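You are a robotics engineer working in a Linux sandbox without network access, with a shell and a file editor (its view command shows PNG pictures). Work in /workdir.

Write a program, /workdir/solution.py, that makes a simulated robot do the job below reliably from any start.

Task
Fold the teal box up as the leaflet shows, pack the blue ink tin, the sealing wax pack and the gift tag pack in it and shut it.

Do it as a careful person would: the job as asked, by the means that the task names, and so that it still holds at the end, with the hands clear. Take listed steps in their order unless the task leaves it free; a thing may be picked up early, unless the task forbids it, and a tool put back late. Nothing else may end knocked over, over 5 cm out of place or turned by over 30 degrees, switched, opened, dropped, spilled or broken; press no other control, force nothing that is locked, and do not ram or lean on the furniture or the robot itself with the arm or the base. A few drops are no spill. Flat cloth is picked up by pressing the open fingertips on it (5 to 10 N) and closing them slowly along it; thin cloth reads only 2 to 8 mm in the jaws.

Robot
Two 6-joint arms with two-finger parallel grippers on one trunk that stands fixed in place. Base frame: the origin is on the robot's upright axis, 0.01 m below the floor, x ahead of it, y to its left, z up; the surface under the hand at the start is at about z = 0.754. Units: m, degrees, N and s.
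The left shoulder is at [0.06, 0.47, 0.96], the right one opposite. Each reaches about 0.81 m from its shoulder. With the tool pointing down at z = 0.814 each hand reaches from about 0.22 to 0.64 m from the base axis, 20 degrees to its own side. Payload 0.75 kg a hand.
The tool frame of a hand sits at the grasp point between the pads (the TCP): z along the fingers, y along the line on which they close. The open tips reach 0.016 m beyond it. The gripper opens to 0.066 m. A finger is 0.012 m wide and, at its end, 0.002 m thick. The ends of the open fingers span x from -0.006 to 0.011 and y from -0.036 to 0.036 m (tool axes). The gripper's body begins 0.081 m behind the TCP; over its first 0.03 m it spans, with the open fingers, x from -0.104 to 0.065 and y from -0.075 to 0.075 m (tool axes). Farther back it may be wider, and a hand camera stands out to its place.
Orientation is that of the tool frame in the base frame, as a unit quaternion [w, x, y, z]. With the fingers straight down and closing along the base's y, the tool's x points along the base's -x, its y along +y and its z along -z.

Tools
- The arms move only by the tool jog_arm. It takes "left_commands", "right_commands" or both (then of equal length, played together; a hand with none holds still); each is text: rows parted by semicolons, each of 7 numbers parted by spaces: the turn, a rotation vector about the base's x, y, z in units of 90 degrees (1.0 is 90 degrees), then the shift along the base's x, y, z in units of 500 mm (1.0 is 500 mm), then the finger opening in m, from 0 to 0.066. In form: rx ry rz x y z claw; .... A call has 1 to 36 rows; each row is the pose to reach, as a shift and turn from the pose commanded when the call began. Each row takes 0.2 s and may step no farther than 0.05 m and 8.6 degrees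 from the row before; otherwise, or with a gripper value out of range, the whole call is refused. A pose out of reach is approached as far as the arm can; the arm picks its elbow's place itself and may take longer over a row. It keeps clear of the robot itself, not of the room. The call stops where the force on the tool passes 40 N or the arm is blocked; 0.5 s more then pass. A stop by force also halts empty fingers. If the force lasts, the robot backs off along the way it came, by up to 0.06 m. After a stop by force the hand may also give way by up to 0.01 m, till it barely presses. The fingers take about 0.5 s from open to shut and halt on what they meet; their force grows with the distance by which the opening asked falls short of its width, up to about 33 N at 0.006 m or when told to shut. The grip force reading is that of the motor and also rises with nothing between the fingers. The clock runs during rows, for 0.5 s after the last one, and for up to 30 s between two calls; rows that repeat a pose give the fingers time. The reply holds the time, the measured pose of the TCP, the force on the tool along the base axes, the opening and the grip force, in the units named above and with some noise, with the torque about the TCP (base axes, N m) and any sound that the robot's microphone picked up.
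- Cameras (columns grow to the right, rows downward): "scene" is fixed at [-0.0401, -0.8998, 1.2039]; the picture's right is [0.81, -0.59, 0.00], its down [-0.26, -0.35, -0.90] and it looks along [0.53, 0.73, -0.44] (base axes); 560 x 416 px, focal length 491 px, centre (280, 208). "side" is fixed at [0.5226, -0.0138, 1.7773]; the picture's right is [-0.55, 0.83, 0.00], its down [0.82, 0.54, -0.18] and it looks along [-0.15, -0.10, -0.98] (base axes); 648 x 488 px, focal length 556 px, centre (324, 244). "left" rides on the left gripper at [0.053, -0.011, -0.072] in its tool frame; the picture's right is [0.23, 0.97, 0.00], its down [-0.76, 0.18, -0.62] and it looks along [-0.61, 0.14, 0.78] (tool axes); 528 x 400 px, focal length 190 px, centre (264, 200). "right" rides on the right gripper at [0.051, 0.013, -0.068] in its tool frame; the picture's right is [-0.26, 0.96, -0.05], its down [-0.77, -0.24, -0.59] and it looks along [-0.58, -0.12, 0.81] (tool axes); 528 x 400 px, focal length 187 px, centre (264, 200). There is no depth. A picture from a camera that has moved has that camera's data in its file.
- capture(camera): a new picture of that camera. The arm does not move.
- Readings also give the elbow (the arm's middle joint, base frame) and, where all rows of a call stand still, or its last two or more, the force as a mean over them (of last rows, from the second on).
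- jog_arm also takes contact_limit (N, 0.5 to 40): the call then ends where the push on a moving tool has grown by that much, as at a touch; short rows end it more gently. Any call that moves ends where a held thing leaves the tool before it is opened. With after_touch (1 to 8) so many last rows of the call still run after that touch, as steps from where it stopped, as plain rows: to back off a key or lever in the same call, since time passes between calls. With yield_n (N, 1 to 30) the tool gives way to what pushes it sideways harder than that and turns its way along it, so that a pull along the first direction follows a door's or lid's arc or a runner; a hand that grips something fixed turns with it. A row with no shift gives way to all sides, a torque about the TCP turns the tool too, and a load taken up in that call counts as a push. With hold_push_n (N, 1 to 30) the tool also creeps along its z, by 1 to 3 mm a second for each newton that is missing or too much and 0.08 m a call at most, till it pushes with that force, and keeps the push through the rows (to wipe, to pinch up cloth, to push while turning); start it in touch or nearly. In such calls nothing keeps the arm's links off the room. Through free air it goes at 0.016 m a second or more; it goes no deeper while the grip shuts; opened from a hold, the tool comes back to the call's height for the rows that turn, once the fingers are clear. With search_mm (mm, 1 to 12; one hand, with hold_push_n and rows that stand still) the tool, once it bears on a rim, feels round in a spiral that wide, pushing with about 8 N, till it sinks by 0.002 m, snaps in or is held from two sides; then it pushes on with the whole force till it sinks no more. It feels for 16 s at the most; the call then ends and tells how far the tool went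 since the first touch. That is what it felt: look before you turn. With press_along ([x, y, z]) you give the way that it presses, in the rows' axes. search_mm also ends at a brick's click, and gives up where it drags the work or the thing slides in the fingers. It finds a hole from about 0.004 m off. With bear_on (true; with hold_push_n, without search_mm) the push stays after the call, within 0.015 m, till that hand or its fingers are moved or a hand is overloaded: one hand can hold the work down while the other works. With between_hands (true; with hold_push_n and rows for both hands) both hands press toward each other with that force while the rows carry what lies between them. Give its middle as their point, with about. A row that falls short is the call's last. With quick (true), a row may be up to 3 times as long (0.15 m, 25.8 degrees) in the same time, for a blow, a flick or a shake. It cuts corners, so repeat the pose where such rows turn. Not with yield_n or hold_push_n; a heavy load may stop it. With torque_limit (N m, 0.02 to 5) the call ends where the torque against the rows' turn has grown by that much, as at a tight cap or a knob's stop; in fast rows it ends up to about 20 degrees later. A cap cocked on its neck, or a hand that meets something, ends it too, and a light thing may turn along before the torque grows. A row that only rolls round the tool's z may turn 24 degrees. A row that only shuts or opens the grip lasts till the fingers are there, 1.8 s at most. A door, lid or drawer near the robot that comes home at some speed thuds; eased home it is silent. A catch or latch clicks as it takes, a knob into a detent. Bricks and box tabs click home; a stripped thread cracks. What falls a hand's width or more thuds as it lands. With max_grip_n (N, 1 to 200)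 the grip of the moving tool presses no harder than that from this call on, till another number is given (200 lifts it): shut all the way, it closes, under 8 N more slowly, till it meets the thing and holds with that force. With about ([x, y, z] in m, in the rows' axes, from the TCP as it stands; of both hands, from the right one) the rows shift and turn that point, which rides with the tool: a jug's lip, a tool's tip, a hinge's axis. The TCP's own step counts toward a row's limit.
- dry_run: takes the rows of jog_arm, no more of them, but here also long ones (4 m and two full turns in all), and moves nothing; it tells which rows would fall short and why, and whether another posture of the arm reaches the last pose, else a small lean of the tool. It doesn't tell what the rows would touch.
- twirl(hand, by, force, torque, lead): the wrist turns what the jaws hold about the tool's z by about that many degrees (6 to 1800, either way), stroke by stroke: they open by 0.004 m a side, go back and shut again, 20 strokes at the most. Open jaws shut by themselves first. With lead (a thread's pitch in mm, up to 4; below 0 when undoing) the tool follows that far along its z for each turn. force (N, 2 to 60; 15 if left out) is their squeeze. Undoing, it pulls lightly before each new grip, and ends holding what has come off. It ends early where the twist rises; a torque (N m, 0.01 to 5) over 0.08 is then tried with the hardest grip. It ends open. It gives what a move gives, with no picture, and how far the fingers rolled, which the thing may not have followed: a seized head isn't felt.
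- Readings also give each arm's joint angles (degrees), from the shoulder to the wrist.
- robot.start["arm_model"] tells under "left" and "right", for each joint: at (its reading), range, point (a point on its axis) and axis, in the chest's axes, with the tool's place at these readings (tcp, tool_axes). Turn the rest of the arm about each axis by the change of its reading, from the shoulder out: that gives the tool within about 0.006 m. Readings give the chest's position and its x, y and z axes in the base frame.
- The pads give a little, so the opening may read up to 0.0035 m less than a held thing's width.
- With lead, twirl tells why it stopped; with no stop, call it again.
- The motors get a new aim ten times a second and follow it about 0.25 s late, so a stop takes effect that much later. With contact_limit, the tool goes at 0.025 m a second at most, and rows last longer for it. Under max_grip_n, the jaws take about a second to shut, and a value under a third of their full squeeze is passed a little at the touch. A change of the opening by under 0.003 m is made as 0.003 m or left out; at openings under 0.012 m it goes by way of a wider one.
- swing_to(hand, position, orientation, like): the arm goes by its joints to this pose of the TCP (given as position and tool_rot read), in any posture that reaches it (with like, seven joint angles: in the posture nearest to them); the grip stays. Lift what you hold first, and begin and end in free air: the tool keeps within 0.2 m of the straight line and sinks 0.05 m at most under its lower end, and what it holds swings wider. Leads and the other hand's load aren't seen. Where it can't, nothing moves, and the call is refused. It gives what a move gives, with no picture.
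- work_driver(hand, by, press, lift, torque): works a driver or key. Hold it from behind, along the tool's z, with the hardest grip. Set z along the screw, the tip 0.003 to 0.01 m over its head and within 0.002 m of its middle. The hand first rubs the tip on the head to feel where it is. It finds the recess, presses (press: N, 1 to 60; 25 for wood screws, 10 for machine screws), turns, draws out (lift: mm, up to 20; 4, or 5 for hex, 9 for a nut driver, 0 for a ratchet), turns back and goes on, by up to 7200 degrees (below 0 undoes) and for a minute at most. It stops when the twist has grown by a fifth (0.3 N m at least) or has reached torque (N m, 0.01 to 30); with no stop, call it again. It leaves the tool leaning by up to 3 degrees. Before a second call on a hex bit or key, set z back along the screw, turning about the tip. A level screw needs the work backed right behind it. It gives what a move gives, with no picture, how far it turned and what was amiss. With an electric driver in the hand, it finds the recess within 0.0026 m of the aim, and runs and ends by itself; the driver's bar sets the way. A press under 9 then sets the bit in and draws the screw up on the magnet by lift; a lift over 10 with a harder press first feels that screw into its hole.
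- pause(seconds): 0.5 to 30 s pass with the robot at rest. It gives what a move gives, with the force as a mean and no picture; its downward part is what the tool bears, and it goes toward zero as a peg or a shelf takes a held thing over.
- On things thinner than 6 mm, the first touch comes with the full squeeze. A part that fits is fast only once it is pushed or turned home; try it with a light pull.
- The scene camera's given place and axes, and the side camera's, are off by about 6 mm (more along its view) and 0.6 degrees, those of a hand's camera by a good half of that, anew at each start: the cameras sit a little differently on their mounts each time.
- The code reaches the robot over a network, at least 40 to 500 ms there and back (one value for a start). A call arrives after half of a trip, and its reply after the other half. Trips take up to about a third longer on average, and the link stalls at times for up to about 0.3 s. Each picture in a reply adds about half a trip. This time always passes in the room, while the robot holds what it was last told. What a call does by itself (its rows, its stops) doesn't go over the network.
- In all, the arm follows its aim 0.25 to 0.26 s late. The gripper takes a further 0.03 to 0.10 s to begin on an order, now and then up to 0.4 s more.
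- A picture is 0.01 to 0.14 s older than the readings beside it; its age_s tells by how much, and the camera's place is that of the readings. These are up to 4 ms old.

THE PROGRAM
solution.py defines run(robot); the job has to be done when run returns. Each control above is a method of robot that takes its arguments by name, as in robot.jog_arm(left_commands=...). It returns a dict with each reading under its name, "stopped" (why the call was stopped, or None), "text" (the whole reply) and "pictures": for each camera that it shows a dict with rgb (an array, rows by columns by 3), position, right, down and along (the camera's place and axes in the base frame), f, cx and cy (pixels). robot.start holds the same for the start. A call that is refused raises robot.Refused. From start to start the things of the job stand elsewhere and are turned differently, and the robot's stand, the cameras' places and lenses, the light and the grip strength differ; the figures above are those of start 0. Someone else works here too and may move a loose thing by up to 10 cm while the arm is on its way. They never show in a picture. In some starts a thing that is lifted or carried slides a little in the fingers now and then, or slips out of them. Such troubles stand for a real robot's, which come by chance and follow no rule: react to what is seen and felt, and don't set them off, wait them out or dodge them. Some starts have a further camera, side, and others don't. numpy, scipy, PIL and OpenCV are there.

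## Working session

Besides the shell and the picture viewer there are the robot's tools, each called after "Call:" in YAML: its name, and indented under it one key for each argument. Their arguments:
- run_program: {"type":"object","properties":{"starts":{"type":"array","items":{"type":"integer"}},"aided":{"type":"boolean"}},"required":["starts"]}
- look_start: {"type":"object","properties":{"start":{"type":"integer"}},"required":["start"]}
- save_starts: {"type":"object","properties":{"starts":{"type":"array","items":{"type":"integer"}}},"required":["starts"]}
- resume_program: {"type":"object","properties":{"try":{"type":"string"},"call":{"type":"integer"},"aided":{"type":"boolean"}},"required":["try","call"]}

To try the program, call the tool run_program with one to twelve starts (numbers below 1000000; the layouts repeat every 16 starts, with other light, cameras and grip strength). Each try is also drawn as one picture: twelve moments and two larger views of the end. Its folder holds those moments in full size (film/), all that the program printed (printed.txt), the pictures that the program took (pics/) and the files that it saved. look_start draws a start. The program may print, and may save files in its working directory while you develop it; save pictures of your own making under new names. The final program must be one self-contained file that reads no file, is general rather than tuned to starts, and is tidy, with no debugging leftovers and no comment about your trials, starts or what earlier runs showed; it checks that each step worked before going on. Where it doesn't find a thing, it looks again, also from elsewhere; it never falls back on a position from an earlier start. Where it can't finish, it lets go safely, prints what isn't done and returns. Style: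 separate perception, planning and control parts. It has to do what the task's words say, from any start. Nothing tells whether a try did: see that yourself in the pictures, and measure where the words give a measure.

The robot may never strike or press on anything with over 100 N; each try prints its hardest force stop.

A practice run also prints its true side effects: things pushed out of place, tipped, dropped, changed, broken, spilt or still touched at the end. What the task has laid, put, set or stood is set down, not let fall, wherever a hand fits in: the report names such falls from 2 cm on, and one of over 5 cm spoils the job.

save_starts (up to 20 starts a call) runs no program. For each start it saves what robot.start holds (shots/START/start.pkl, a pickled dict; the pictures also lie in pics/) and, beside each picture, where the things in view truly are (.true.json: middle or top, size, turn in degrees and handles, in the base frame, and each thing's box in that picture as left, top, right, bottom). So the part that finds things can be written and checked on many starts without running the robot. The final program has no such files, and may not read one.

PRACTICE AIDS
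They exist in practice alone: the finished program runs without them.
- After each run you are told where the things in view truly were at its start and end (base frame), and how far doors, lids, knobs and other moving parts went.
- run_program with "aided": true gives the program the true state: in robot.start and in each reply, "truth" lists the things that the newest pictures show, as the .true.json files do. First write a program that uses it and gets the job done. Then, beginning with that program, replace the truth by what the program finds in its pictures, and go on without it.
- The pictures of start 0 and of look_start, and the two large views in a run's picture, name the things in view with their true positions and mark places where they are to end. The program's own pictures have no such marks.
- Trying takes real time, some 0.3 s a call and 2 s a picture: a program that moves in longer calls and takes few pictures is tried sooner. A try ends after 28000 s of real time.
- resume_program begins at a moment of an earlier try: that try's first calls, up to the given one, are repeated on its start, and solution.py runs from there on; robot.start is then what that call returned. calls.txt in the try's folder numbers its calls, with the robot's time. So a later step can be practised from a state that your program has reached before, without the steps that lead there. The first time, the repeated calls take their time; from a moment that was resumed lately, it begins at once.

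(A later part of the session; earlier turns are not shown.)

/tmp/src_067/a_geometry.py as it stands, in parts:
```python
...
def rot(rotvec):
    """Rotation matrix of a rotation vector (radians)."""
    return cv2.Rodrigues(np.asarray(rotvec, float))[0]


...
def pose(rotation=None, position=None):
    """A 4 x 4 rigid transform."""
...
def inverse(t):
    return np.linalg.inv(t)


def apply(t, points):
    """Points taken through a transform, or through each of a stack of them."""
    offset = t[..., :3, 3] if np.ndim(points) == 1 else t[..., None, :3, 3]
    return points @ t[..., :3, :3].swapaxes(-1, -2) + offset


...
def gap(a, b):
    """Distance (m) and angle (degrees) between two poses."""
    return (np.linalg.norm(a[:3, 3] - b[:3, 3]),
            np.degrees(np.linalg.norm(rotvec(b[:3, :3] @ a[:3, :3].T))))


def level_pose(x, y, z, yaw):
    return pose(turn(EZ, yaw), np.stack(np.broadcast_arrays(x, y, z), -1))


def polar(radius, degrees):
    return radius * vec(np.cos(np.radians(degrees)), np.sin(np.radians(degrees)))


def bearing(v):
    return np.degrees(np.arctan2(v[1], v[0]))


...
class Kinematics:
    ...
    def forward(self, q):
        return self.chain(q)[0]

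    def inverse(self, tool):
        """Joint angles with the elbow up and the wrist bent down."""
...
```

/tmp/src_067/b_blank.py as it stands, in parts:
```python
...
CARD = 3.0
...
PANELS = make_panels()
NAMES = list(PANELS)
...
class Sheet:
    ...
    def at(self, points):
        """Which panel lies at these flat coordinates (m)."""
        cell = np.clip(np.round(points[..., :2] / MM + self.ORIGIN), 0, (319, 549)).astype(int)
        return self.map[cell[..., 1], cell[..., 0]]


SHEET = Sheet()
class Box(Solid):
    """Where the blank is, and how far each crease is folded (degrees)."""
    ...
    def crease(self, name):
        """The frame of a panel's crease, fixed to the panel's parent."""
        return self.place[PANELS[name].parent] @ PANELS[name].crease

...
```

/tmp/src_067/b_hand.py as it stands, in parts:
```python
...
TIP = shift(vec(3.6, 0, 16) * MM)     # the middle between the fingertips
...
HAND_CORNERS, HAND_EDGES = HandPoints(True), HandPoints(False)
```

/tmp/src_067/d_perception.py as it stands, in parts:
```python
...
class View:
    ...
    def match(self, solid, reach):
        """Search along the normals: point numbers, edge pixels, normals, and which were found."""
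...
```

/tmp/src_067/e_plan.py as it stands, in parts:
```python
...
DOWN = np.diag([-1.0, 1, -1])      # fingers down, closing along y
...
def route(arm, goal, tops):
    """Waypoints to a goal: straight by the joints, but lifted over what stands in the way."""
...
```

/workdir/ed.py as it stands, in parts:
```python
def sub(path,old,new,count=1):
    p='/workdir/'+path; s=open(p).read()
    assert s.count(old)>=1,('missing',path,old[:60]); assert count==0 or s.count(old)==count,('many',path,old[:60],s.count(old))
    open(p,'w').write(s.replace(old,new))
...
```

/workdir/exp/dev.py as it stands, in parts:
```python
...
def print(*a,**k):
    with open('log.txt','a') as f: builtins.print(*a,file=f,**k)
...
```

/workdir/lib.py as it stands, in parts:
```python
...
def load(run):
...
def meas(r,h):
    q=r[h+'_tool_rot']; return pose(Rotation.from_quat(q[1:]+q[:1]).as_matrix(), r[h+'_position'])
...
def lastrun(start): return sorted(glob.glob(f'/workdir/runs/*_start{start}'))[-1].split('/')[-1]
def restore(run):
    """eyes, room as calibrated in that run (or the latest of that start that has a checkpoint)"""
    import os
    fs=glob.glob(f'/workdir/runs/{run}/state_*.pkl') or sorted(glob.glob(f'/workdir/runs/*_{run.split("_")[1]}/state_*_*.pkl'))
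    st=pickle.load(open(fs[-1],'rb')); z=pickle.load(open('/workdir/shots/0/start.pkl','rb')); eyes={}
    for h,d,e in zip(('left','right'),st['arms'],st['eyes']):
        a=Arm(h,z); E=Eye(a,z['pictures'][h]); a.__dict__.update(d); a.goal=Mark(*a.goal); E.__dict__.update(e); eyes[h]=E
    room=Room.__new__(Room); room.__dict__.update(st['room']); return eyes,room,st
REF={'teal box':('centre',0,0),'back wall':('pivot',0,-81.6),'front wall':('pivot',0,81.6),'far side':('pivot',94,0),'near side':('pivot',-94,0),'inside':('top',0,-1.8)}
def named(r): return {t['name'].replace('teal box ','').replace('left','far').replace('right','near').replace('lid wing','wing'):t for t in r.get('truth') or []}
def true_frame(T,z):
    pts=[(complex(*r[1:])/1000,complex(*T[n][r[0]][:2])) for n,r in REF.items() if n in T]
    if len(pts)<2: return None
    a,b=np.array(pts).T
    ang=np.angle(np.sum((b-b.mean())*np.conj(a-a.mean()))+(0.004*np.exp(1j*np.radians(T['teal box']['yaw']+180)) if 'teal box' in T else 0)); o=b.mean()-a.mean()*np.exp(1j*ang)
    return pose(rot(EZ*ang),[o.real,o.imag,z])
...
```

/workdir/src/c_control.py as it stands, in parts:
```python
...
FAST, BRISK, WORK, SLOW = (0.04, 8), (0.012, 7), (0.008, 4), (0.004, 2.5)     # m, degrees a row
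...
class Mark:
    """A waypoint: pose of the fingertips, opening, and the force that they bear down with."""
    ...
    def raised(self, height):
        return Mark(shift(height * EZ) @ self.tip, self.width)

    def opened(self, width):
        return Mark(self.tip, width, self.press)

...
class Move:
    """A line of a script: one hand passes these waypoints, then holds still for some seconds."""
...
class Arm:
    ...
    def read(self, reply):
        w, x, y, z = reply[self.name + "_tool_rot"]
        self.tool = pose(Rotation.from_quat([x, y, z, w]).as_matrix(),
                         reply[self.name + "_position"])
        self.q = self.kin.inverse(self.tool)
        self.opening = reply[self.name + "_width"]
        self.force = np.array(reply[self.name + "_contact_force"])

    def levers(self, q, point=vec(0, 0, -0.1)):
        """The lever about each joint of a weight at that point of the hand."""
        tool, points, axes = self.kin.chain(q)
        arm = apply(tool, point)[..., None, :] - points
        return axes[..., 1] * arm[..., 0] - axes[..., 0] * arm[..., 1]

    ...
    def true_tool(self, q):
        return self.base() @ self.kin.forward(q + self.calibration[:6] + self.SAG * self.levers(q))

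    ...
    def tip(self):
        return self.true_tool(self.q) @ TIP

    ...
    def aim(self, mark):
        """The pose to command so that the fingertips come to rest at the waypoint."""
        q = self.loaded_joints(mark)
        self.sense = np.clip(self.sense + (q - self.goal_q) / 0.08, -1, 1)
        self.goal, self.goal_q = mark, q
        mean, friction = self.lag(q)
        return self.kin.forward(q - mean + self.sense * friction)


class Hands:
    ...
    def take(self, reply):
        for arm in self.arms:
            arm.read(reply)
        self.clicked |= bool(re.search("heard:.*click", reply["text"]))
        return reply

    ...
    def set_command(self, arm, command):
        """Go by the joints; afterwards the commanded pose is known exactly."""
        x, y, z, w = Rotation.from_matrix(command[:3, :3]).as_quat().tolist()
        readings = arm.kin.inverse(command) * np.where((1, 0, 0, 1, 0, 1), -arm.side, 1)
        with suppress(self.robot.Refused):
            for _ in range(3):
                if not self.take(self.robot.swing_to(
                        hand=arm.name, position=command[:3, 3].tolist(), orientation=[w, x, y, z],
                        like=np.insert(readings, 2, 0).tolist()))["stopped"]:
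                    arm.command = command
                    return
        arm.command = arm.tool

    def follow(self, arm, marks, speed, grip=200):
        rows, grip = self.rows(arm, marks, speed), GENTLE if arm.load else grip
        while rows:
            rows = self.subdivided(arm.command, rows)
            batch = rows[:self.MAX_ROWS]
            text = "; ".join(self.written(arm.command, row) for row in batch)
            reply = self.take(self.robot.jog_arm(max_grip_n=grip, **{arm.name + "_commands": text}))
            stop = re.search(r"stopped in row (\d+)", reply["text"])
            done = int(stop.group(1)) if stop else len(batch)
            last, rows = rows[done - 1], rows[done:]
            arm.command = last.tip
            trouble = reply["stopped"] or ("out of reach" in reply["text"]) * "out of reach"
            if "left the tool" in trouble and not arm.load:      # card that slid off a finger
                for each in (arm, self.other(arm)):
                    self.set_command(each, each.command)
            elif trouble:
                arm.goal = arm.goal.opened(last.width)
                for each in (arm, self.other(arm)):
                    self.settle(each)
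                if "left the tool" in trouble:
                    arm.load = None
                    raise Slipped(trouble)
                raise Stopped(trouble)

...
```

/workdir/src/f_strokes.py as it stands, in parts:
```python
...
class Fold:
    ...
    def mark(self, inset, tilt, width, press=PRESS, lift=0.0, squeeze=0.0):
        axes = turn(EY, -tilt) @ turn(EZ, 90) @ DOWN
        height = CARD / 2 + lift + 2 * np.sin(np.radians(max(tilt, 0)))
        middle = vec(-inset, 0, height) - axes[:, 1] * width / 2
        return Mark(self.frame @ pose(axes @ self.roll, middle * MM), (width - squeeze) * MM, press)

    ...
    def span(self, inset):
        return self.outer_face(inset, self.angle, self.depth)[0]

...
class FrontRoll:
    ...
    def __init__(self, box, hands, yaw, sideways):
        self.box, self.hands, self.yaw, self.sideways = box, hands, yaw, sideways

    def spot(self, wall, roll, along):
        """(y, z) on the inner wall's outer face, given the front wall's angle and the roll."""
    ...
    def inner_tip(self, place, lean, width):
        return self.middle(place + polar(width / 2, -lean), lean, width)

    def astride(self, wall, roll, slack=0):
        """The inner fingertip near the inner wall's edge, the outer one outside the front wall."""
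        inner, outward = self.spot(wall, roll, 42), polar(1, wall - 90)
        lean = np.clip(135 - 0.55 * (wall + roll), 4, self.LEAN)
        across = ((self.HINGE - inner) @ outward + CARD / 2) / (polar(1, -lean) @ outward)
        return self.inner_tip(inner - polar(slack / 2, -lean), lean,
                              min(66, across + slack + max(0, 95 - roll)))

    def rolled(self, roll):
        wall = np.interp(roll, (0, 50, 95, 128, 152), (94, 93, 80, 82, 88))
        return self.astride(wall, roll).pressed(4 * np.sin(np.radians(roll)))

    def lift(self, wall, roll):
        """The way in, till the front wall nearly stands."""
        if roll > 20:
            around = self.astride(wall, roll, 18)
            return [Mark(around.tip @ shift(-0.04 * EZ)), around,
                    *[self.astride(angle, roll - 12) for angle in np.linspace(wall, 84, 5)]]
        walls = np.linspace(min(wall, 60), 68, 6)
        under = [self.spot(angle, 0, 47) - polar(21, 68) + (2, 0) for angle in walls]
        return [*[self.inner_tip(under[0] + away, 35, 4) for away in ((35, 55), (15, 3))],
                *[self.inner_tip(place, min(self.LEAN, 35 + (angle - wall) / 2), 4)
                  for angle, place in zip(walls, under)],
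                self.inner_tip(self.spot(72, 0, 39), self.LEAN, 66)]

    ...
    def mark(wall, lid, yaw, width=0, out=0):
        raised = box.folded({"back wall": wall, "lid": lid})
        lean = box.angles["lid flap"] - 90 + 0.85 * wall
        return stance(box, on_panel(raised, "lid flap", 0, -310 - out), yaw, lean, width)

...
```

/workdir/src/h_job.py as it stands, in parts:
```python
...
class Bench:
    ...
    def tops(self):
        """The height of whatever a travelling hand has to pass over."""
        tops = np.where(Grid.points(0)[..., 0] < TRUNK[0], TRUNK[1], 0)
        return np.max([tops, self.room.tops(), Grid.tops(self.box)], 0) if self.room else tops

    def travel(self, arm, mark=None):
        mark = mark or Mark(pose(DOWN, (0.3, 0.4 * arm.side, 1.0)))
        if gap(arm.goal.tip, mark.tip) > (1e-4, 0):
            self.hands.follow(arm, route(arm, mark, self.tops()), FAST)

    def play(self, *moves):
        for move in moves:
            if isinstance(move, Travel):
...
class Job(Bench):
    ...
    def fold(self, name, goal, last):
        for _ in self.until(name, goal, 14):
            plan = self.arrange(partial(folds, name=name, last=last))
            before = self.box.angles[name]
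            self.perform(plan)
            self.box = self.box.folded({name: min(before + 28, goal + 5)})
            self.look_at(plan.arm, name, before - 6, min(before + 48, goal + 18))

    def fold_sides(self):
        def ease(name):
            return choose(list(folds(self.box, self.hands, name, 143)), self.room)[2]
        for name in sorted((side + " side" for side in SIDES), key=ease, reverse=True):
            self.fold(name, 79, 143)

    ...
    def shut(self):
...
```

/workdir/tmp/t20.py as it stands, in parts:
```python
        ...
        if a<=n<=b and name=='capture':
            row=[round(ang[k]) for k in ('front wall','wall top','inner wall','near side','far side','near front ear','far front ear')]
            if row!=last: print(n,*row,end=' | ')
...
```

View /workdir/tmp/m.png

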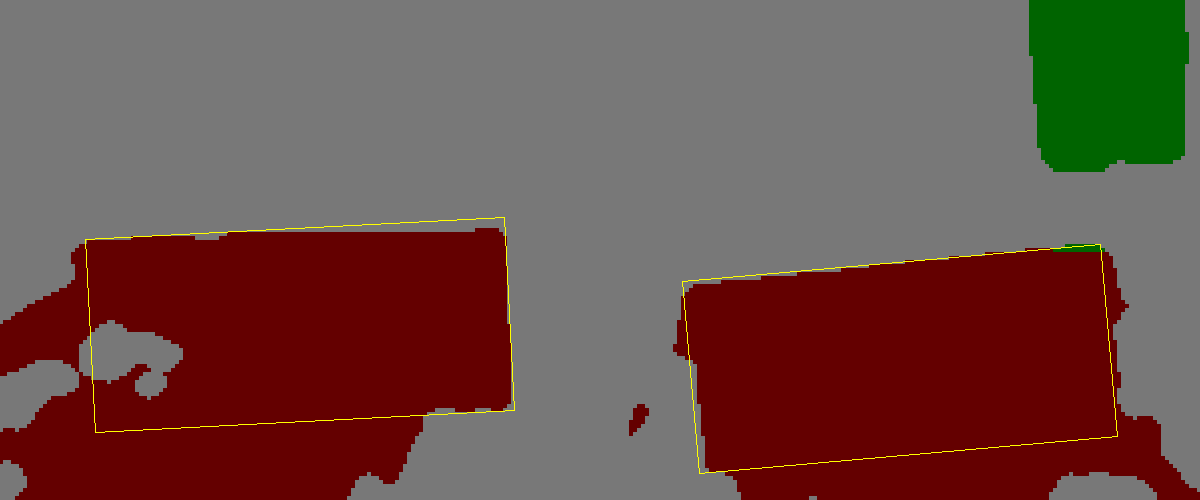

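```bash
cd /workdir && cat > near.py <<'E'
"""least distance of hand / wrist / blank to the true leaflet: near.py RUN,a,b"""
from lib import *
for spec in sys.argv[1:]:
    run,a,b=spec.split(','); a,b=int(a),int(b); eyes,room,st=restore(run); T={}; ang={}; B=None; out=[]
    for n,name,kw,r,note in load(run):
        N=named(r); ang.update({k:t['now'] for k,t in N.items() if k in PANELS})
        if n<=a or 'box leaflet' not in T: T.update(N); continue
        if n>b: break
        t=T['box leaflet']; F=inverse(level_pose(*t['centre'][:2],room.z,t['yaw']+90))
        def dist(p):
            l=apply(F,p); return np.max([np.abs(l[...,1])-.21,-(l[...,0]+.0965)*.82+l[...,2]*.57,l[...,2]-.265,l[...,0]-.0965],0)
        for h,e in eyes.items():
            if h+'_commands' in kw:
                rows=np.array([x.split() for x in kw[h+'_commands'].split(';')],float); end=meas(r,h)
                R0=rot(rows[-1,:3]*np.pi/2).T@end[:3,:3]; p0=end[:3,3]-rows[-1,3:6]*.5
                tools=np.array([pose(rot(x[:3]*np.pi/2)@R0,p0+x[3:6]*.5) for x in rows]); tips=e.arm.true_tool(e.arm.kin.inverse(tools))@TIP
                d=dist(HAND_EDGES.at(Mark(tips,rows[:,6]))); i,j=np.unravel_index(d.argmin(),d.shape)
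                if d.min()<.012: out.append(f'{n}{h[0]} {d.min()*1000:.0f} row {i}/{len(rows)} {(HAND_EDGES.shut[j]*1000).round()}')
        B=true_frame(N,room.z)
        if B is not None and name=='capture':
            d=dist(Box(B,ang).points)
            if d.min()<.002: out.append(f'{n} blank {d.min()*1000:.0f} {NAMES[SHEET.panel[d.argmin()]]}')
    print(run,'; '.join(out))
E
./py near.py 068_start5,140,172 068_start11,140,214 068_start11,240,256 068_start1,118,162
```

```text
068_start5 170 blank -5 front wall; 172 blank -5 front wall
068_start11 150 blank 1 floor; 152 blank 1 floor; 154 blank 1 floor; 161 blank -1 floor; 163 blank -1 floor; 165 blank -1 floor; 172 blank -5 floor; 174 blank -5 floor; 176 blank -5 floor; 181 blank -12 far side; 183 blank -12 far side; 185 blank -12 far side; 190 blank -13 floor; 192 blank -13 floor; 194 blank -13 floor; 199 blank -17 far side; 201 blank -17 far side; 203 blank -17 far side; 207r 3 row 0/22 [ -42.  -38. -251.]; 209 blank -17 floor; 211 blank -17 floor; 214 blank -17 floor
068_start11 241 blank 1 front wall; 243 blank 1 front wall; 246 blank 1 front wall; 249r 8 row 3/6 [-13.  73. -88.]; 252r 8 row 4/13 [-114.  -25. -111.]; 256 blank 1 far wing
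068_start1 151 blank -3 inner wall; 153 blank -3 inner wall; 155 blank -3 inner wall; 160 blank -3 inner wall; 162 blank -3 inner wall
```

```bash
cd /workdir && cat > strokes <<'E'
#!/usr/bin/env python3
import sys,glob,re
for d in sorted(glob.glob(f'runs/{sys.argv[1]}*'),key=lambda d:int(d.split('start')[1])):
    t=open(d+'/log.txt').read(); out=''; last=plan=None
    for s in t.split('== ')[1:]:
        if not re.match("fold the (sides|lid)",s): continue
        for m in re.finditer(r'\[([lr]\d+) (-?\d+)\]|met .* err \S+ \S+ \S+ (FS|NS|fwing|nwing|LF) \S+/(\S+)',s):
            if m.group(1): p=m.group(1)
            else:
                if m.group(3)!=last: last=m.group(3); out+=' |'+last; plan=None
                if p!=plan: plan=p; out+=' '+p+':'
                out+=' '+m.group(4)
    print(d[9:],out)
E
chmod +x strokes; ./strokes 068; cat > pj.py <<'E'
"""readings during pinches: pj.py RUN a b name"""
from lib import *
run,a,b,name=sys.argv[1],int(sys.argv[2]),int(sys.argv[3]),sys.argv[4]; eyes,room,st=restore(run); B=None
for n,nm,kw,r,note in load(run):
    F=true_frame(named(r),room.z); B=B if F is None else F
    if nm=='track' and note[0]>1: E=note[4]
    if a<=n<=b and nm=='jog_arm':
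        h='left' if 'left_commands' in kw else 'right'; arm=eyes[h].arm; arm.read(r); C=Box(E).crease(name); T=inverse(C)@arm.tip; y=T[:3,1]*np.sign(T[0,1]); w=arm.opening
        print(n,h[0],'inner',((T[:3,3]-y*w/2)*1000).round(1),'outer',((T[:3,3]+y*w/2)*1000).round(1)[::2],'w %.1f/%.1f g %.1f'%(w*1000,float(kw[h+'_commands'].split()[-1])*1000,r[h+'_grasp_force']),'F',(C[:3,:3].T@arm.force).round())
E
./py pj.py 068_start8 441 445 'far wing'; ./py pj.py 068_start8 551 554 'far wing'
```

```text
start0  |FS r10: 4 16 27 39 56 84 |NS r11: 14 24 33 37 56 82 |fwing r8: 5 8 r6: 10 17 24 49 60 r8: 94 |nwing r7: 20 31 51 61 92 |LF r6: 18 27 45
start1  |FS r14: 6 20 r10: 30 40 57 82 |NS r11: 17 29 r17: 48 r13: 59 r11: 81 |fwing r6: 8 11 15 23 50 61 r8: 94 |nwing r7: 16 27 35 55 93 |LF r6: 17 25 33 48
start3  |NS r10: 18 29 r12: 53 r10: 64 83 |FS r14: 0 r10: 0 1 1 4 18 28 46 61 86 |nwing r7: 33 56 94
start5  |FS l1: 4 17 29 36 56 73 81 |NS l0: 17 l4: 27 l8: 38 r17: 58 r11: 84 |fwing r6: 2 4 5 6 6 8 10 9 10 9 r8: 18 r6: 35 56 93 |nwing r7: 20 30 35 57 95 |LF r6: 17 25 32 44
start8  |FS r10: 0 0 2 6 19 27 35 57 85 |fwing r6: 0 0 0 0 0 0 1 1 1 1 0 r8: 1 r6: 0 0
start11  |FS r10: 4 9 22 36 57 74 84 |NS r19: 14 26 r15: 34 r11: 54 60 81
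441 r inner [-17.2   0.9   1.5] outer [45.5 -2. ] w 62.8/63.2 g 0.1 F [ 1.  1. 11.]
442 r inner [-13.2  -0.8   0.8] outer [37.2  1.3] w 50.4/50.2 g 2.4 F [6. 4. 7.]
443 r inner [-12.5  -1.    0.8] outer [36.1  2.8] w 48.7/46.2 g 7.9 F [7. 4. 5.]
444 r inner [-16.5  -2.8   2.1] outer [15.3 25.3] w 39.3/40.4 g 0.2 F [2. 1. 6.]
445 r inner [-12.6   4.2  65.2] outer [51.4 65.6] w 64.0/66.0 g 0.1 F [-0. -1. -3.]
551 r inner [-17.2  -3.9   1.5] outer [46.4 -1.4] w 63.6/63.2 g 0.0 F [-1.  2.  3.]
552 r inner [-14.1  -4.5   1. ] outer [36.7  2. ] w 50.8/50.2 g 0.2 F [ 3.  5. -0.]
553 r inner [-12.1  -4.7   1.1] outer [33.8  3.2] w 46.0/46.2 g 0.2 F [ 2.  4. -1.]
554 r inner [-13.2  -2.6   4.6] outer [18.5 28.4] w 39.7/40.4 g 0.0 F [ 1. -4.  3.]
```

```bash
cd /workdir && cat > pj2.py <<'E'
"""all pinches of a batch: force readings and gain"""
from lib import *
import re
for d in sorted(glob.glob(f'runs/{sys.argv[1]}*')):
    run=d[5:]; eyes,room,st=restore(run); rec=[]; ang={}; seen={}
    for n,nm,kw,r,note in load(run):
        if nm=='jog_arm': rec.append((n,kw,r))
        old=dict(ang); ang.update({k:t['now'] for k,t in named(r).items() if k in PANELS})
        if nm=='track' and note[0]==1: rec=[]; before=dict(ang); E=note[1]
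        if nm=='track' and note[0]>1 and len(rec)>3 and rec[1][1]['max_grip_n']<10:
            name=list(note[3][0])[0]; seen[name]=seen.get(name,0)+1; s=''
            if seen[name]>int(sys.argv[2]): continue
            for n,kw,r in rec[:4]:
                h='left' if 'left_commands' in kw else 'right'; arm=eyes[h].arm; arm.read(r); C=Box(E).crease(name); F=C[:3,:3].T@arm.force;T=inverse(C)@arm.tip; y=T[:3,1]*np.sign(T[0,1])
                s+=' | w%.0f t%.1f F%.0f,%.0f'%(arm.opening*1000,np.degrees(y[2]),F[0],F[2])
            print(run[9:],rec[0][0],name[:6],'%.0f>%.0f'%(before.get(name,0),ang[name]),s,'r%.2f'%np.hypot(*(arm.tip[:2,3]-arm.kin.shoulder[:2])),'dir %.0f'%((bearing(C[:2,0])-arm.q[0]+180)%360-180)); rec=[]
E
./py pj2.py 068 1
```

```text
0 54 far si 0>4  | w66 t-2.5 F-4,24 | w63 t1.2 F8,17 | w63 t3.2 F8,17 | w46 t37.5 F2,19 r0.48 dir -50
0 124 near s 0>14  | w66 t-2.7 F1,23 | w61 t1.2 F3,23 | w60 t3.1 F3,24 | w46 t38.0 F6,16 r0.36 dir 130
0 348 far wi 0>5  | w65 t-2.7 F-1,21 | w58 t1.1 F8,14 | w58 t3.2 F10,12 | w41 t34.1 F4,13 r0.34 dir -35
0 449 near w 0>20  | w64 t-2.7 F1,21 | w58 t0.8 F5,25 | w58 t3.0 F6,23 | w43 t35.5 F6,18 r0.28 dir 163
0 500 lid fl 0>18  | w64 t-2.7 F-0,21 | w56 t1.0 F3,32 | w56 t2.8 F3,22 | w44 t35.1 F6,21 r0.40 dir -110
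1 53 far si 0>6  | w66 t-2.6 F-3,22 | w63 t1.2 F8,18 | w62 t3.3 F9,17 | w47 t37.5 F7,8 r0.55 dir -51
1 123 near s 0>17  | w65 t-2.5 F-1,24 | w60 t1.2 F5,27 | w60 t3.3 F7,27 | w50 t38.4 F10,23 r0.46 dir 134
1 360 far wi 1>8  | w65 t-3.1 F-4,23 | w59 t1.2 F9,14 | w58 t3.2 F8,15 | w39 t34.1 F3,16 r0.37 dir -54
1 441 near w 0>16  | w63 t-2.9 F-2,30 | w54 t1.4 F6,28 | w54 t3.3 F6,27 | w38 t35.6 F9,16 r0.29 dir 152
1 494 lid fl 0>17  | w62 t-3.0 F-2,22 | w57 t0.8 F2,26 | w57 t2.9 F4,28 | w43 t35.0 F7,20 r0.39 dir -119
11 54 far si 0>4  | w65 t-2.8 F-3,24 | w61 t1.4 F9,18 | w60 t3.0 F8,16 | w44 t37.5 F1,19 r0.44 dir -47
11 155 near s 0>14  | w66 t-2.7 F1,21 | w63 t1.1 F2,25 | w62 t3.2 F2,24 | w44 t37.8 F5,15 r0.39 dir 130
3 54 near s 0>18  | w65 t-2.5 F-0,22 | w61 t1.3 F6,28 | w60 t3.1 F6,28 | w45 t38.3 F-4,4 r0.43 dir 150
3 129 far si 0>0  | w65 t-2.6 F-2,22 | w61 t1.1 F10,17 | w61 t3.0 F10,17 | w44 t37.6 F4,9 r0.55 dir -27
3 692 far wi 0>8  | w62 t-3.0 F-4,22 | w58 t1.1 F7,16 | w58 t3.1 F8,16 | w40 t34.2 F3,16 r0.39 dir -56
3 766 near w 0>13  | w63 t-2.7 F-1,25 | w55 t1.3 F5,29 | w55 t3.2 F4,27 | w37 t35.7 F4,18 r0.30 dir 149
3 821 lid fl 0>18  | w65 t-2.7 F-1,19 | w58 t0.9 F2,27 | w58 t3.0 F3,26 | w42 t35.4 F7,21 r0.41 dir -120Traceback (most recent call last):
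  File "/workdir/pj2.py", line 11, in <module>
    name=list(note[3][0])[0]; seen[name]=seen.get(name,0)+1; s=''
         ~~~~~~~~~~~~~~~~^^^
IndexError: list index out of range
```

```bash
cd /workdir && sed -i "s/and rec\[1\]\[1\]\['max_grip_n'\]<10:/and rec[1][1]['max_grip_n']<10 and note[3][0]:/; s/' | w%.0f t%.1f F%.0f,%.0f'%(arm.opening\*1000,np.degrees(y\[2\])/' | w%.0f z%.1f F%.0f,%.0f'%(arm.opening*1000,(T[2,3]-y[2]*arm.opening\/2)*1000/" pj2.py && ./py pj2.py 068_start8 6; ./py pj2.py 068_start5 12 | grep -v near | cut -c1-130
```

```text
8 54 far si 0>0  | w66 z0.6 F-5,22 | w62 z0.5 F11,16 | w62 z0.7 F11,17 | w46 z2.2 F4,11 r0.55 dir -39
8 65 far si 0>0  | w64 z0.6 F-5,23 | w61 z0.4 F12,17 | w60 z0.6 F13,16 | w45 z2.0 F6,8 r0.55 dir -39
8 76 far si 0>2  | w64 z0.5 F5,23 | w60 z0.6 F10,17 | w60 z0.7 F11,17 | w44 z2.2 F6,8 r0.54 dir -40
8 87 far si 2>6  | w64 z0.6 F2,22 | w61 z0.6 F11,17 | w61 z0.7 F11,16 | w46 z2.5 F6,8 r0.54 dir -42
8 98 far si 6>19  | w64 z0.7 F3,23 | w59 z0.7 F10,18 | w59 z0.8 F12,16 | w48 z4.0 F7,11 r0.53 dir -43
8 109 far si 19>27  | w65 z1.0 F-0,23 | w54 z0.7 F9,16 | w51 z0.6 F11,16 | w44 z3.3 F4,13 r0.52 dir -44
8 179 near s 0>5  | w66 z0.8 F-0,13 | w59 z1.0 F4,17 | w59 z0.9 F3,17 | w48 z1.4 F9,9 r0.39 dir 141
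8 190 near s 5>19  | w64 z1.0 F0,13 | w58 z0.9 F4,16 | w57 z0.9 F3,17 | w49 z2.5 F9,11 r0.40 dir 141
8 201 near s 19>29  | w65 z0.9 F-3,10 | w54 z1.1 F2,19 | w52 z1.1 F3,18 | w43 z3.6 F9,13 r0.41 dir 140
8 441 far wi 0>0  | w63 z1.5 F1,11 | w50 z0.8 F6,7 | w49 z0.8 F7,5 | w39 z2.1 F2,6 r0.37 dir -56
8 452 far wi 0>0  | w64 z2.1 F2,6 | w51 z0.9 F7,4 | w47 z0.7 F7,4 | w42 z2.4 F1,3 r0.36 dir -61
8 463 far wi 0>0  | w63 z1.5 F2,12 | w51 z1.0 F5,3 | w47 z1.1 F5,4 | w40 z2.8 F2,3 r0.34 dir -66
8 474 far wi 0>0  | w63 z2.1 F0,6 | w51 z1.0 F5,-0 | w47 z1.0 F4,1 | w41 z4.4 F1,3 r0.33 dir -71
8 485 far wi 0>0  | w64 z1.9 F1,7 | w50 z1.1 F5,3 | w46 z1.0 F5,0 | w40 z4.0 F2,2 r0.32 dir -75
8 496 far wi 0>0  | w63 z2.1 F1,2 | w50 z1.2 F3,0 | w46 z0.8 F4,1 | w40 z4.8 F1,3 r0.31 dir -80
5 52 far si 0>4  | w66 z-0.5 F-2,23 | w63 z-0.4 F7,17 | w63 z-0.1 F7,17 | w46 z1.0 F1,18 r0.55 dir 67
5 63 far si 4>17  | w64 z-0.7 F4,26 | w61 z-0.1 F8,16 | w61 z-0.3 F6,16 | w49 z1.9 F1,22 r0.55 dir 67
5 74 far si 17>29  | w64 z-0.4 F-6,24 | w58 z-0.3 F6,18 | w58 z-0.1 F4,18 | w46 z1.4 F2,21 r0.55 dir 69
5 380 far wi 0>2  | w63 z-0.4 F2,18 | w58 z-0.7 F9,12 | w58 z-0.1 F8,11 | w39 z0.4 F2,14 r0.36 dir -33
5 391 far wi 2>4  | w62 z0.1 F-1,21 | w56 z-0.5 F10,14 | w56 z-0.5 F8,13 | w40 z0.7 F4,14 r0.36 dir -34
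5 402 far wi 4>5  | w63 z-0.3 F-2,19 | w56 z-0.4 F8,13 | w56 z-0.2 F9,12 | w40 z0.5 F2,13 r0.34 dir -39
5 413 far wi 5>6  | w65 z-0.2 F-0,20 | w58 z-0.4 F8,11 | w57 z-0.4 F8,10 | w41 z0.9 F4,12 r0.33 dir -45
5 424 far wi 6>6  | w65 z0.2 F1,17 | w55 z-0.3 F8,8 | w49 z-0.1 F6,8 | w40 z1.0 F5,8 r0.31 dir -51
5 444 far wi 6>8  | w65 z0.2 F-2,18 | w57 z-0.0 F9,10 | w57 z-0.3 F7,10 | w41 z1.1 F4,12 r0.36 dir -53
5 455 far wi 8>10  | w62 z-0.2 F-1,19 | w57 z-0.2 F6,14 | w56 z-0.2 F7,14 | w38 z0.9 F5,11 r0.35 dir -57
5 466 far wi 10>9  | w62 z0.1 F-1,19 | w57 z-0.3 F7,11 | w56 z-0.1 F5,15 | w37 z1.0 F5,8 r0.34 dir -63
5 477 far wi 9>10  | w65 z0.6 F-0,18 | w54 z-0.1 F6,9 | w49 z0.2 F7,8 | w41 z1.1 F3,10 r0.32 dir -70
5 488 far wi 10>9  | w62 z-0.0 F0,19 | w56 z0.2 F4,14 | w56 z0.1 F4,12 | w40 z1.1 F3,8 r0.31 dir -77
5 499 far wi 9>18  | w63 z0.3 F-2,18 | w57 z0.2 F5,9 | w49 z0.5 F6,8 | w42 z1.5 F4,11 r0.32 dir -84
5 609 lid fl 0>17  | w64 z-0.5 F-3,21 | w57 z-0.5 F3,32 | w57 z-0.4 F3,27 | w42 z1.3 F6,20 r0.42 dir -117
5 620 lid fl 17>25  | w61 z0.6 F-2,26 | w48 z-0.3 F4,30 | w47 z-0.3 F3,30 | w40 z0.6 F8,25 r0.42 dir -117
```

```bash
cd /workdir && grep -c REFUSED runs/068*/log.txt | tr '\n' ' '; grep -E 'REFUSED|  ! ' runs/068_start8/log.txt | cut -c1-260; cat > drift.py <<'E'
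"""tracking error of the tip in free air at the end of fast moves"""
from lib import *
for d in sorted(glob.glob(f'runs/{sys.argv[1]}*')):
    run=d[5:]; eyes,room,st=restore(run); out={'left':[],'right':[]}
    for n,nm,kw,r,note in load(run):
        for h in out:
            if nm=='jog_arm' and h+'_commands' in kw and n>50:
                a=eyes[h].arm; a.read(r); e=(a.tip[:3,3]-(.3,.4*a.side,1))*1000
                if np.abs(e).max()<30 and gap(a.tip,pose(DOWN,a.tip[:3,3]))[1]<6: out[h].append('%d:%.0f,%.0f,%.0f'%(n,*e))
    for h in out: print(run,h[0],' '.join(out[h]).replace('-0','0'))
E
./py drift.py 068_start8;  ./py drift.py 068_start5
```

```text
runs/068_start0/log.txt:0 runs/068_start1/log.txt:0 runs/068_start11/log.txt:0 runs/068_start3/log.txt:0 runs/068_start5/log.txt:0 runs/068_start8/log.txt:0    ! 157 stopped in row 13 (right hand): the held thing left the tool
   ! 158 stopped (right hand): the held thing left the tool
   ! 159 stopped (right hand): the held thing left the tool
   ! 160 stopped (right hand): the held thing left the tool
   ! 411 heard: click, click
068_start8 l 51:0,0,0 276:0,0,-1 292:0,1,0 316:-1,0,0 347:0,1,-1 357:0,-1,-1 366:0,0,-1 424:0,-1,-1
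068_start8 r 327:2,3,7 341:3,1,7 360:3,3,7 375:3,2,8 603:2,4,6
068_start5 l 109:-1,-1,-1 173:-2,0,-1 222:0,-1,-1 238:-1,0,1 269:-1,0,-3 295:-1,-1,-1 305:0,0,0 314:0,-1,1 372:1,-1,-2 666:1,1,-1 689:0,0,-2 700:-2,2,-1 723:-1,0,-2 746:-1,1,1 791:0,1,-1 826:1,-1,-1 857:0,-3,0 870:0,1,-1
068_start5 r 108:-1,0,-1 249:1,-1,0 263:1,1,0 275:0,3,-1 289:0,2,0 308:0,1,2 323:0,-1,-1 672:0,0,-1 695:-1,-2,3 706:-2,0,0 729:-1,-3,-1 862:0,0,0 876:1,0,-3
```

```bash
cd /workdir && ./py - <<'E'
from ed import *
C='src/c_control.py'
sub(C,'''        return self.kin.forward(q - mean + self.sense * friction)''','''        loaded = np.clip(mark.press * self.levers(q, TIP[:3, 3]) / 2, -1, 1)
        return self.kin.forward(q - mean + (loaded + (1 - abs(loaded)) * self.sense) * friction)''')
sub('src/h_job.py','''            self.hands.follow(arm, route(arm, mark, self.tops()), FAST)
''','''            self.hands.follow(arm, route(arm, mark, self.tops()), FAST)
            if gap(arm.tip, mark.tip)[0] > 0.005:
                self.hands.set_command(arm, arm.command)
''')
span(C,'''        with suppress(self.robot.Refused):
            for _ in range(3):''','''    def follow(self''','''        arm.command = command
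        with suppress(self.robot.Refused):
            for _ in range(3):
                if not self.take(self.robot.swing_to(
                        hand=arm.name, position=command[:3, 3].tolist(), orientation=[w, x, y, z],
                        like=np.insert(readings, 2, 0).tolist()))["stopped"]:
                    return

''')
F='src/f_strokes.py'
sub(F,'''        self.box, self.hands, self.yaw, self.sideways = box, hands, yaw, sideways
''','''        self.box, self.hands, self.yaw, self.sideways = box, hands, yaw, sideways
        self.creased = box.angles["wall top"] + box.angles["inner wall"] > 20
''')
sub(F,'''        lean = np.clip(135 - 0.55 * (wall + roll), 4, self.LEAN)
''','''        most = self.LEAN - 0.7 * max(wall - 50, 0) * (self.creased and roll > 65)
        lean = np.clip(135 - 0.55 * (wall + roll), 4, most)
''')
sub(F,'(94, 93, 80, 82, 88)','(94, 93, 87, 86, 88)')
sub(F,'if roll > 20:','if self.creased:')
sub(F,'np.linspace(wall, 84, 5)','np.linspace(wall, 94, 6)')
E
cat > exp/a.py <<'E'
VERBOSE={'pack','shut','lock','back wall'}; SNAP={'lock','shut'}; STOP_AFTER='wings'
_fr=front_rolls
def front_rolls(box,hands):
    for p in _fr(box,hands):
        if box.angles['wall top']<20: s=p.script; p.script=s[:9]+[Move(hands.left,s[8].marks[-1].opened(.066),s[8].marks[-1].opened(.066).raised(.08)),Move(hands.right,*s[2].marks[::-1],*s[1].marks)]
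        yield p
E
./mk a
```

```text
(no output)
```

Call:
resume_program:
  try: "068_start5"
  call: 313
  aided: true

```text
start 5: the program ran to its end; ended at 1198 s after 240 calls; force stops 6, the hardest at 40 N; side effects: none; picture: runs/071_start5/film.png
truly, at the start (base frame, m): teal box middle [0.326, 0.043, 0.744], turned -176.0 degrees; blue ink tin middle [0.216, 0.352, 0.755], turned 50.0 degrees; teal box inside top [0.326, 0.041, 0.745], turned -176.0 degrees; sealing wax pack middle [0.283, 0.338, 0.756], turned 83.0 degrees; gift tag pack middle [0.37, 0.342, 0.755], turned 6.0 degrees; teal box right side middle [0.206, 0.034, 0.744], turned to 0.0 degrees (shut 90.0, open 0.0); teal box back wall middle [0.334, -0.065, 0.744], turned to -0.0 degrees (shut 90.0, open 0.0); teal box right back ear middle [0.214, -0.073, 0.744], turned to 0.0 degrees (shut 90.0, open 0.0); teal box front wall middle [0.318, 0.151, 0.744], turned to -0.0 degrees (shut 90.0, open 0.0); teal box right front ear middle [0.198, 0.141, 0.744], turned to -0.0 degrees (shut 90.0, open 0.0); teal box wall top middle [0.316, 0.18, 0.744], turned to -0.0 degrees (shut 90.0, open 0.0); teal box left side middle [0.446, 0.052, 0.744], turned to 0.0 degrees (shut 90.0, open 0.0); teal box inner wall middle [0.314, 0.21, 0.744], turned to -0.0 degrees (shut 90.0, open 0.0); teal box left back ear middle [0.454, -0.056, 0.744], turned to 0.0 degrees (shut 90.0, open 0.0); teal box left front ear middle [0.438, 0.159, 0.744], turned to -0.0 degrees (shut 90.0, open 0.0); teal box lid middle [0.342, -0.168, 0.744], turned to 0.0 degrees (shut 90.0, open 0.0)
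truly, at the end (base frame, m): teal box middle [0.351, -0.176, 0.744], turned -180.0 degrees; blue ink tin middle [0.216, 0.352, 0.755], turned 50.0 degrees; teal box inside top [0.351, -0.178, 0.745], turned -180.0 degrees; sealing wax pack middle [0.283, 0.338, 0.756], turned 83.0 degrees; gift tag pack middle [0.37, 0.342, 0.755], turned 6.0 degrees; picking tray middle [0.285, 0.349, 0.749], turned -86.0 degrees; teal box lid middle [0.351, -0.387, 0.744], turned to -0.0 degrees (shut 90.0, open 0.0); teal box right lid wing middle [0.241, -0.391, 0.744], turned to 0.1 degrees (shut 90.0, open 0.0); teal box right back ear middle [0.283, -0.257, 0.773], turned to 83.6 degrees (shut 90.0, open 0.0); teal box lid flap middle [0.351, -0.486, 0.744], turned to 0.3 degrees (shut 90.0, open 0.0); teal box back wall middle [0.351, -0.284, 0.744], turned to -0.0 degrees (shut 90.0, open 0.0); teal box left back ear middle [0.42, -0.257, 0.774], turned to 83.6 degrees (shut 90.0, open 0.0); teal box left lid wing middle [0.461, -0.39, 0.744], turned to 0.1 degrees (shut 90.0, open 0.0); teal box right side middle [0.254, -0.176, 0.77], turned to 84.5 degrees (shut 90.0, open 0.0); teal box left side middle [0.449, -0.176, 0.77], turned to 81.8 degrees (shut 90.0, open 0.0); teal box inner wall middle [0.351, -0.079, 0.811], turned to 46.4 degrees (shut 90.0, open 0.0)
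truly, parts that move: teal box right side turns from 90 (shut) to 0 (open) degrees: 0 at the start, 0 to 141.5 on the way, 84.5 at the end; teal box back wall turns from 90 (shut) to 0 (open) degrees: -0 at the start, -5.1 to 0.3 on the way, -0 at the end; teal box right back ear turns from 90 (shut) to 0 (open) degrees: 0 at the start, -14.3 to 153.4 on the way, 83.6 at the end; teal box front wall turns from 90 (shut) to 0 (open) degrees: -0 at the start, -1.3 to 91.1 on the way, 51.9 at the end; teal box right front ear turns from 90 (shut) to 0 (open) degrees: -0 at the start, -14.3 to 141.4 on the way, 84.4 at the end; teal box wall top turns from 90 (shut) to 0 (open) degrees: -0 at the start, -0.1 to 63.9 on the way, 35.6 at the end; teal box left side turns from 90 (shut) to 0 (open) degrees: 0 at the start, 0 to 139.9 on the way, 81.8 at the end; teal box inner wall turns from 90 (shut) to 0 (open) degrees: -0 at the start, -0 to 87.7 on the way, 46.4 at the end
lock the front wall | 40 N 
  551 met 0.74 moved 0 -6 0 err 2 4 0.9 FW 52/52 WT 49/36 IW 32/46

FAILED the front wall's tabs don't click home
```

```bash
cd /workdir && ./lk 071 5 34 | grep -E '=|met|heard|\[' | cut -d'|' -f1,3; ./strokes 071; ./py pj2.py 071 4
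```

```text
 462 WT=54 FW=87 | l e -2 -11 23 w51 F -3 5 18
 464 IW=43 WT=56 FW=91 | l e -1 -15 32 w48 F -3 -1 28
 466 IW=41 WT=58 | l e -1 -16 38 w43 F -2 3 32
 470 WT=60 | l e -1 -18 41 w29 F -5 12 24
 481 met 0.74 moved 0 -6 0 err 2 4 0.7 FW 52/52 WT 49/36 IW 31/46
 [l7 10 -> 355 -160 0] [r13 25] 483 glimpse 0.76 moved -1 -5 0 err 1 -1 0.6 WT 49/36 IW 31/46
 485 IW=46 FW=51 WT=36 | r e 1 -2 -1 w2 F -1 -3 4
 494 met 0.67 moved -2 -1 0 err 2 4 0.5 WT 49/36 IW 31/46
 [l7 10] 496 glimpse 0.69 moved 0 1 0 err 2 5 0.6 WT 49/36 IW 31/46
 501 IW=56 WT=45 FW=58 | l e 0 -2 3 w66 F -4 11 5
 503 IW=58 WT=58 FW=73 | l e 0 -8 20 w50 F -3 3 20
 505 IW=56 FW=78 | l e -1 -12 30 w50 F -3 0 26
 507 IW=52 FW=84 | l e 0 -17 37 w42 F -4 2 27
 509 FW=86 | l e -1 -19 37 w34 F -4 9 23
 511 WT=56 | l e -1 -21 39 w29 F -4 8 22
 522 met 0.76 moved -1 -5 1 err 3 4 0.7 FW 53/52 WT 49/36 IW 32/46
 [l7 10] 525 glimpse 0.73 moved 0 0 0 err 2 4 0.6 WT 49/36 IW 32/46
 528 IW=46 WT=36 FW=52 | r e 0 -1 -1 w10 F 3 2 23
 530 IW=54 WT=44 FW=59 | l e -1 -1 3 w66 F -3 11 3
 532 IW=56 WT=51 FW=79 | l e -1 -12 22 w52 F -2 -3 19
 534 WT=53 FW=85 | l e -1 -16 31 w48 F -1 -3 22
 536 IW=52 FW=89 | l e -1 -20 37 w43 F -1 -2 27
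 538 WT=54 | l e -1 -20 38 w34 F -3 7 22
 540 IW=50 FW=90 | l e -1 -21 40 w28 F -4 9 23
 551 met 0.74 moved 0 -6 0 err 2 4 0.9 FW 52/52 WT 49/36 IW 32/46
start5 
```

```bash
cd /workdir && cat > ang.py <<'E'
from lib import *
run,a,b=lastrun(sys.argv[1]) if '_' not in sys.argv[1] else sys.argv[1],int(sys.argv[2]),int(sys.argv[3]); ang={}; last=None
import re
L={int(l.split()[0]):l.split('|')[-1].strip().replace(' g0','') for l in open(f'runs/{run}/log.txt') if re.match(r' +\d+ .*\| [lr] e',l)}
print('n FW WT IW NS FS NFE FFE')
for n,name,kw,r,note in load(run):
    T=named(r); ang.update({k:t['now'] for k,t in T.items() if k in PANELS})
    if a<=n<=b and name=='capture':
        row=[round(ang[k]) for k in ('front wall','wall top','inner wall','near side','far side','near front ear','far front ear')]
        if row!=last: print(n,*row,L.get(n,''))
        last=row
E
./py ang.py 5 329 385; grep -m2 stopped runs/071*/log.txt
```

```text
n FW WT IW NS FS NFE FFE
330 88 64 88 87 87 89 89 l e 0 -2 1 w29 F -1 6 4
332 50 35 46 84 82 84 84 l e -0 -1 1 w66 F 1 -0 -4
344 50 35 46 89 82 86 84 r e -2 1 -1 w2 F 1 1 6
346 50 35 46 90 82 87 84 r e 0 -0 -1 w2 F 3 5 -2
348 50 35 46 85 82 84 84 r e 1 -1 -1 w30 F 0 -2 -4
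361 63 44 53 84 82 85 84 l e -1 -1 4 w66 F -4 11 4
363 84 52 54 86 88 100 114 l e -2 -12 22 w50 F -3 4 19
365 88 53 53 88 91 106 120 l e -2 -17 31 w49 F -1 -5 22
367 91 59 45 86 92 99 123 l e -2 -20 37 w43 F -1 -2 25
369 91 58 46 85 92 95 121 l e -2 -19 38 w34 F -3 7 22
371 91 58 46 85 92 97 121 l e -1 -20 40 w29 F -4 8 22
380 52 36 46 84 82 84 84 
   ! 372 stopped in row 5 (left hand): the force on the tool passed its limit at 40 N 
   ! 401 stopped in row 5 (left hand): the force on the tool passed its limit at 40 N 
```

```bash
cd /workdir && ./py - <<'E'
from ed import *
F='src/f_strokes.py'
span(F,'''        most = self.LEAN''','''    def rolled''','''        lean = np.clip(135 - 0.55 * (wall + roll), 4, self.LEAN)
        loose = max(0, 95 - roll)
        if self.creased and roll > 55:      # only the outer finger can raise the wall then
            lean, loose = min(lean, 78 - 0.7 * wall), 0
        across = ((self.HINGE - inner) @ outward + CARD / 2) / (polar(1, -lean) @ outward)
        return self.inner_tip(inner - polar(slack / 2, -lean), lean, min(66, across + slack + loose))

''')
J='src/h_job.py'
sub(J,'name, 143)','name, 150)'); sub(J,'self.fold(name, 79, 143)','self.fold(name, 84, 150)')
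E
./mk a
```

```text
(no output)
```

Call:
resume_program:
  try: "068_start5"
  call: 313
  aided: true

```text
start 5: the program ran to its end; ended at 1254 s after 296 calls; force stops 0; side effects: none; picture: runs/072_start5/film.png
truly, at the start (base frame, m): teal box middle [0.326, 0.043, 0.744], turned -176.0 degrees; blue ink tin middle [0.216, 0.352, 0.755], turned 50.0 degrees; teal box inside top [0.326, 0.041, 0.745], turned -176.0 degrees; sealing wax pack middle [0.283, 0.338, 0.756], turned 83.0 degrees; gift tag pack middle [0.37, 0.342, 0.755], turned 6.0 degrees; teal box right side middle [0.206, 0.034, 0.744], turned to 0.0 degrees (shut 90.0, open 0.0); teal box back wall middle [0.334, -0.065, 0.744], turned to -0.0 degrees (shut 90.0, open 0.0); teal box right back ear middle [0.214, -0.073, 0.744], turned to 0.0 degrees (shut 90.0, open 0.0); teal box front wall middle [0.318, 0.151, 0.744], turned to -0.0 degrees (shut 90.0, open 0.0); teal box right front ear middle [0.198, 0.141, 0.744], turned to -0.0 degrees (shut 90.0, open 0.0); teal box wall top middle [0.316, 0.18, 0.744], turned to -0.0 degrees (shut 90.0, open 0.0); teal box left side middle [0.446, 0.052, 0.744], turned to 0.0 degrees (shut 90.0, open 0.0); teal box inner wall middle [0.314, 0.21, 0.744], turned to -0.0 degrees (shut 90.0, open 0.0); teal box left back ear middle [0.454, -0.056, 0.744], turned to 0.0 degrees (shut 90.0, open 0.0); teal box left front ear middle [0.438, 0.159, 0.744], turned to -0.0 degrees (shut 90.0, open 0.0); teal box lid middle [0.342, -0.168, 0.744], turned to 0.0 degrees (shut 90.0, open 0.0)
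truly, at the end (base frame, m): teal box middle [0.392, -0.173, 0.744], turned -177.0 degrees; blue ink tin middle [0.216, 0.352, 0.755], turned 50.0 degrees; teal box inside top [0.392, -0.174, 0.745], turned -177.0 degrees; sealing wax pack middle [0.283, 0.338, 0.756], turned 83.0 degrees; gift tag pack middle [0.37, 0.342, 0.755], turned 6.0 degrees; picking tray middle [0.285, 0.349, 0.749], turned -86.0 degrees; teal box right lid wing middle [0.292, -0.392, 0.744], turned to 0.2 degrees (shut 90.0, open 0.0); teal box right back ear middle [0.317, -0.254, 0.78], turned to 90.8 degrees (shut 90.0, open 0.0); teal box lid middle [0.401, -0.384, 0.744], turned to 0.0 degrees (shut 90.0, open 0.0); teal box lid flap middle [0.406, -0.482, 0.744], turned to 0.3 degrees (shut 90.0, open 0.0); teal box back wall middle [0.397, -0.281, 0.744], turned to -0.0 degrees (shut 90.0, open 0.0); teal box left back ear middle [0.472, -0.248, 0.779], turned to 89.6 degrees (shut 90.0, open 0.0); teal box right side middle [0.287, -0.177, 0.768], turned to 64.9 degrees (shut 90.0, open 0.0); teal box left lid wing middle [0.511, -0.382, 0.744], turned to 0.1 degrees (shut 90.0, open 0.0); teal box right front ear middle [0.309, -0.104, 0.78], turned to 101.1 degrees (shut 90.0, open 0.0); teal box left side middle [0.496, -0.168, 0.769], turned to 68.2 degrees (shut 90.0, open 0.0)
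truly, parts that move: teal box right side turns from 90 (shut) to 0 (open) degrees: 0 at the start, 0 to 90.1 on the way, 64.9 at the end; teal box back wall turns from 90 (shut) to 0 (open) degrees: -0 at the start, -0.1 to 0.6 on the way, -0 at the end; teal box right back ear turns from 90 (shut) to 0 (open) degrees: 0 at the start, 0 to 91.5 on the way, 90.8 at the end; teal box front wall turns from 90 (shut) to 0 (open) degrees: -0 at the start, -0 to 106.9 on the way, 57.8 at the end; teal box right front ear turns from 90 (shut) to 0 (open) degrees: -0 at the start, -0 to 158.8 on the way, 101.1 at the end; teal box wall top turns from 90 (shut) to 0 (open) degrees: -0 at the start, -0 to 97.3 on the way, 57.6 at the end; teal box left side turns from 90 (shut) to 0 (open) degrees: 0 at the start, 0 to 90.6 on the way, 68.2 at the end; teal box inner wall turns from 90 (shut) to 0 (open) degrees: -0 at the start, -0 to 154.4 on the way, 121.7 at the end
lock the front wall | 0 -0 err 13 3 0.1 FW 59/58 WT 51/58 IW 59/122 FS 84/68 FFE 84/102 NS 86/65 NFE 85/101

FAILED the box can't be made out
```

```bash
cd /workdir && ./py ang.py 5 315 410; ./strokes 072; ./py pj2.py 072 4; ./sum
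```

```text
n FW WT IW NS FS NFE FFE
315 24 1 0 85 82 84 83 
320 67 6 5 83 80 85 84 l e 2 1 -0 w65 F 3 -4 -3
322 91 57 39 85 85 101 103 l e 3 0 1 w58 F 1 2 8
324 90 57 60 85 85 93 93 l e 3 1 -1 w50 F 0 4 5
326 89 58 73 86 86 91 91 l e 2 1 -0 w43 F -0 4 5
328 88 59 84 86 86 89 89 l e 1 -0 1 w36 F -0 5 5
330 88 59 92 87 87 89 89 l e 1 -2 2 w30 F -2 6 6
332 50 32 48 84 82 84 84 l e -0 -2 0 w66 F -0 1 -4
344 50 32 48 89 82 86 84 r e -0 1 -0 w2 F -0 0 7
346 50 32 48 90 82 87 84 r e -0 -0 -0 w2 F 3 5 -3
348 50 32 48 85 82 84 84 r e 0 -1 -1 w30 F -0 -0 -4
361 70 39 56 84 81 86 85 l e 0 -1 3 w49 F -3 11 2
363 73 48 63 86 86 88 93 l e -0 -11 22 w51 F 0 -3 19
365 77 51 72 90 90 89 91 l e -1 -14 27 w48 F -1 -4 21
367 81 49 79 90 91 90 91 l e -0 -17 32 w42 F -2 2 21
369 83 49 84 90 90 89 89 l e -1 -19 33 w37 F 1 2 18
371 86 59 87 89 89 89 89 l e -0 -19 29 w27 F 0 0 16
373 88 97 47 90 90 90 90 l e -1 -22 41 w33 F 1 -5 32
375 88 97 46 90 90 90 90 l e -1 -23 41 w34 F -0 0 28
377 90 97 51 90 90 90 90 l e 0 -19 34 w0 F -2 3 19
380 88 92 47 90 90 90 90 l e 0 -20 33 w0 F 4 -14 10
389 50 53 47 68 69 84 84 
start5 
072_start5 lfw:3+4s L-6 !2 => the box can't be made out 
```

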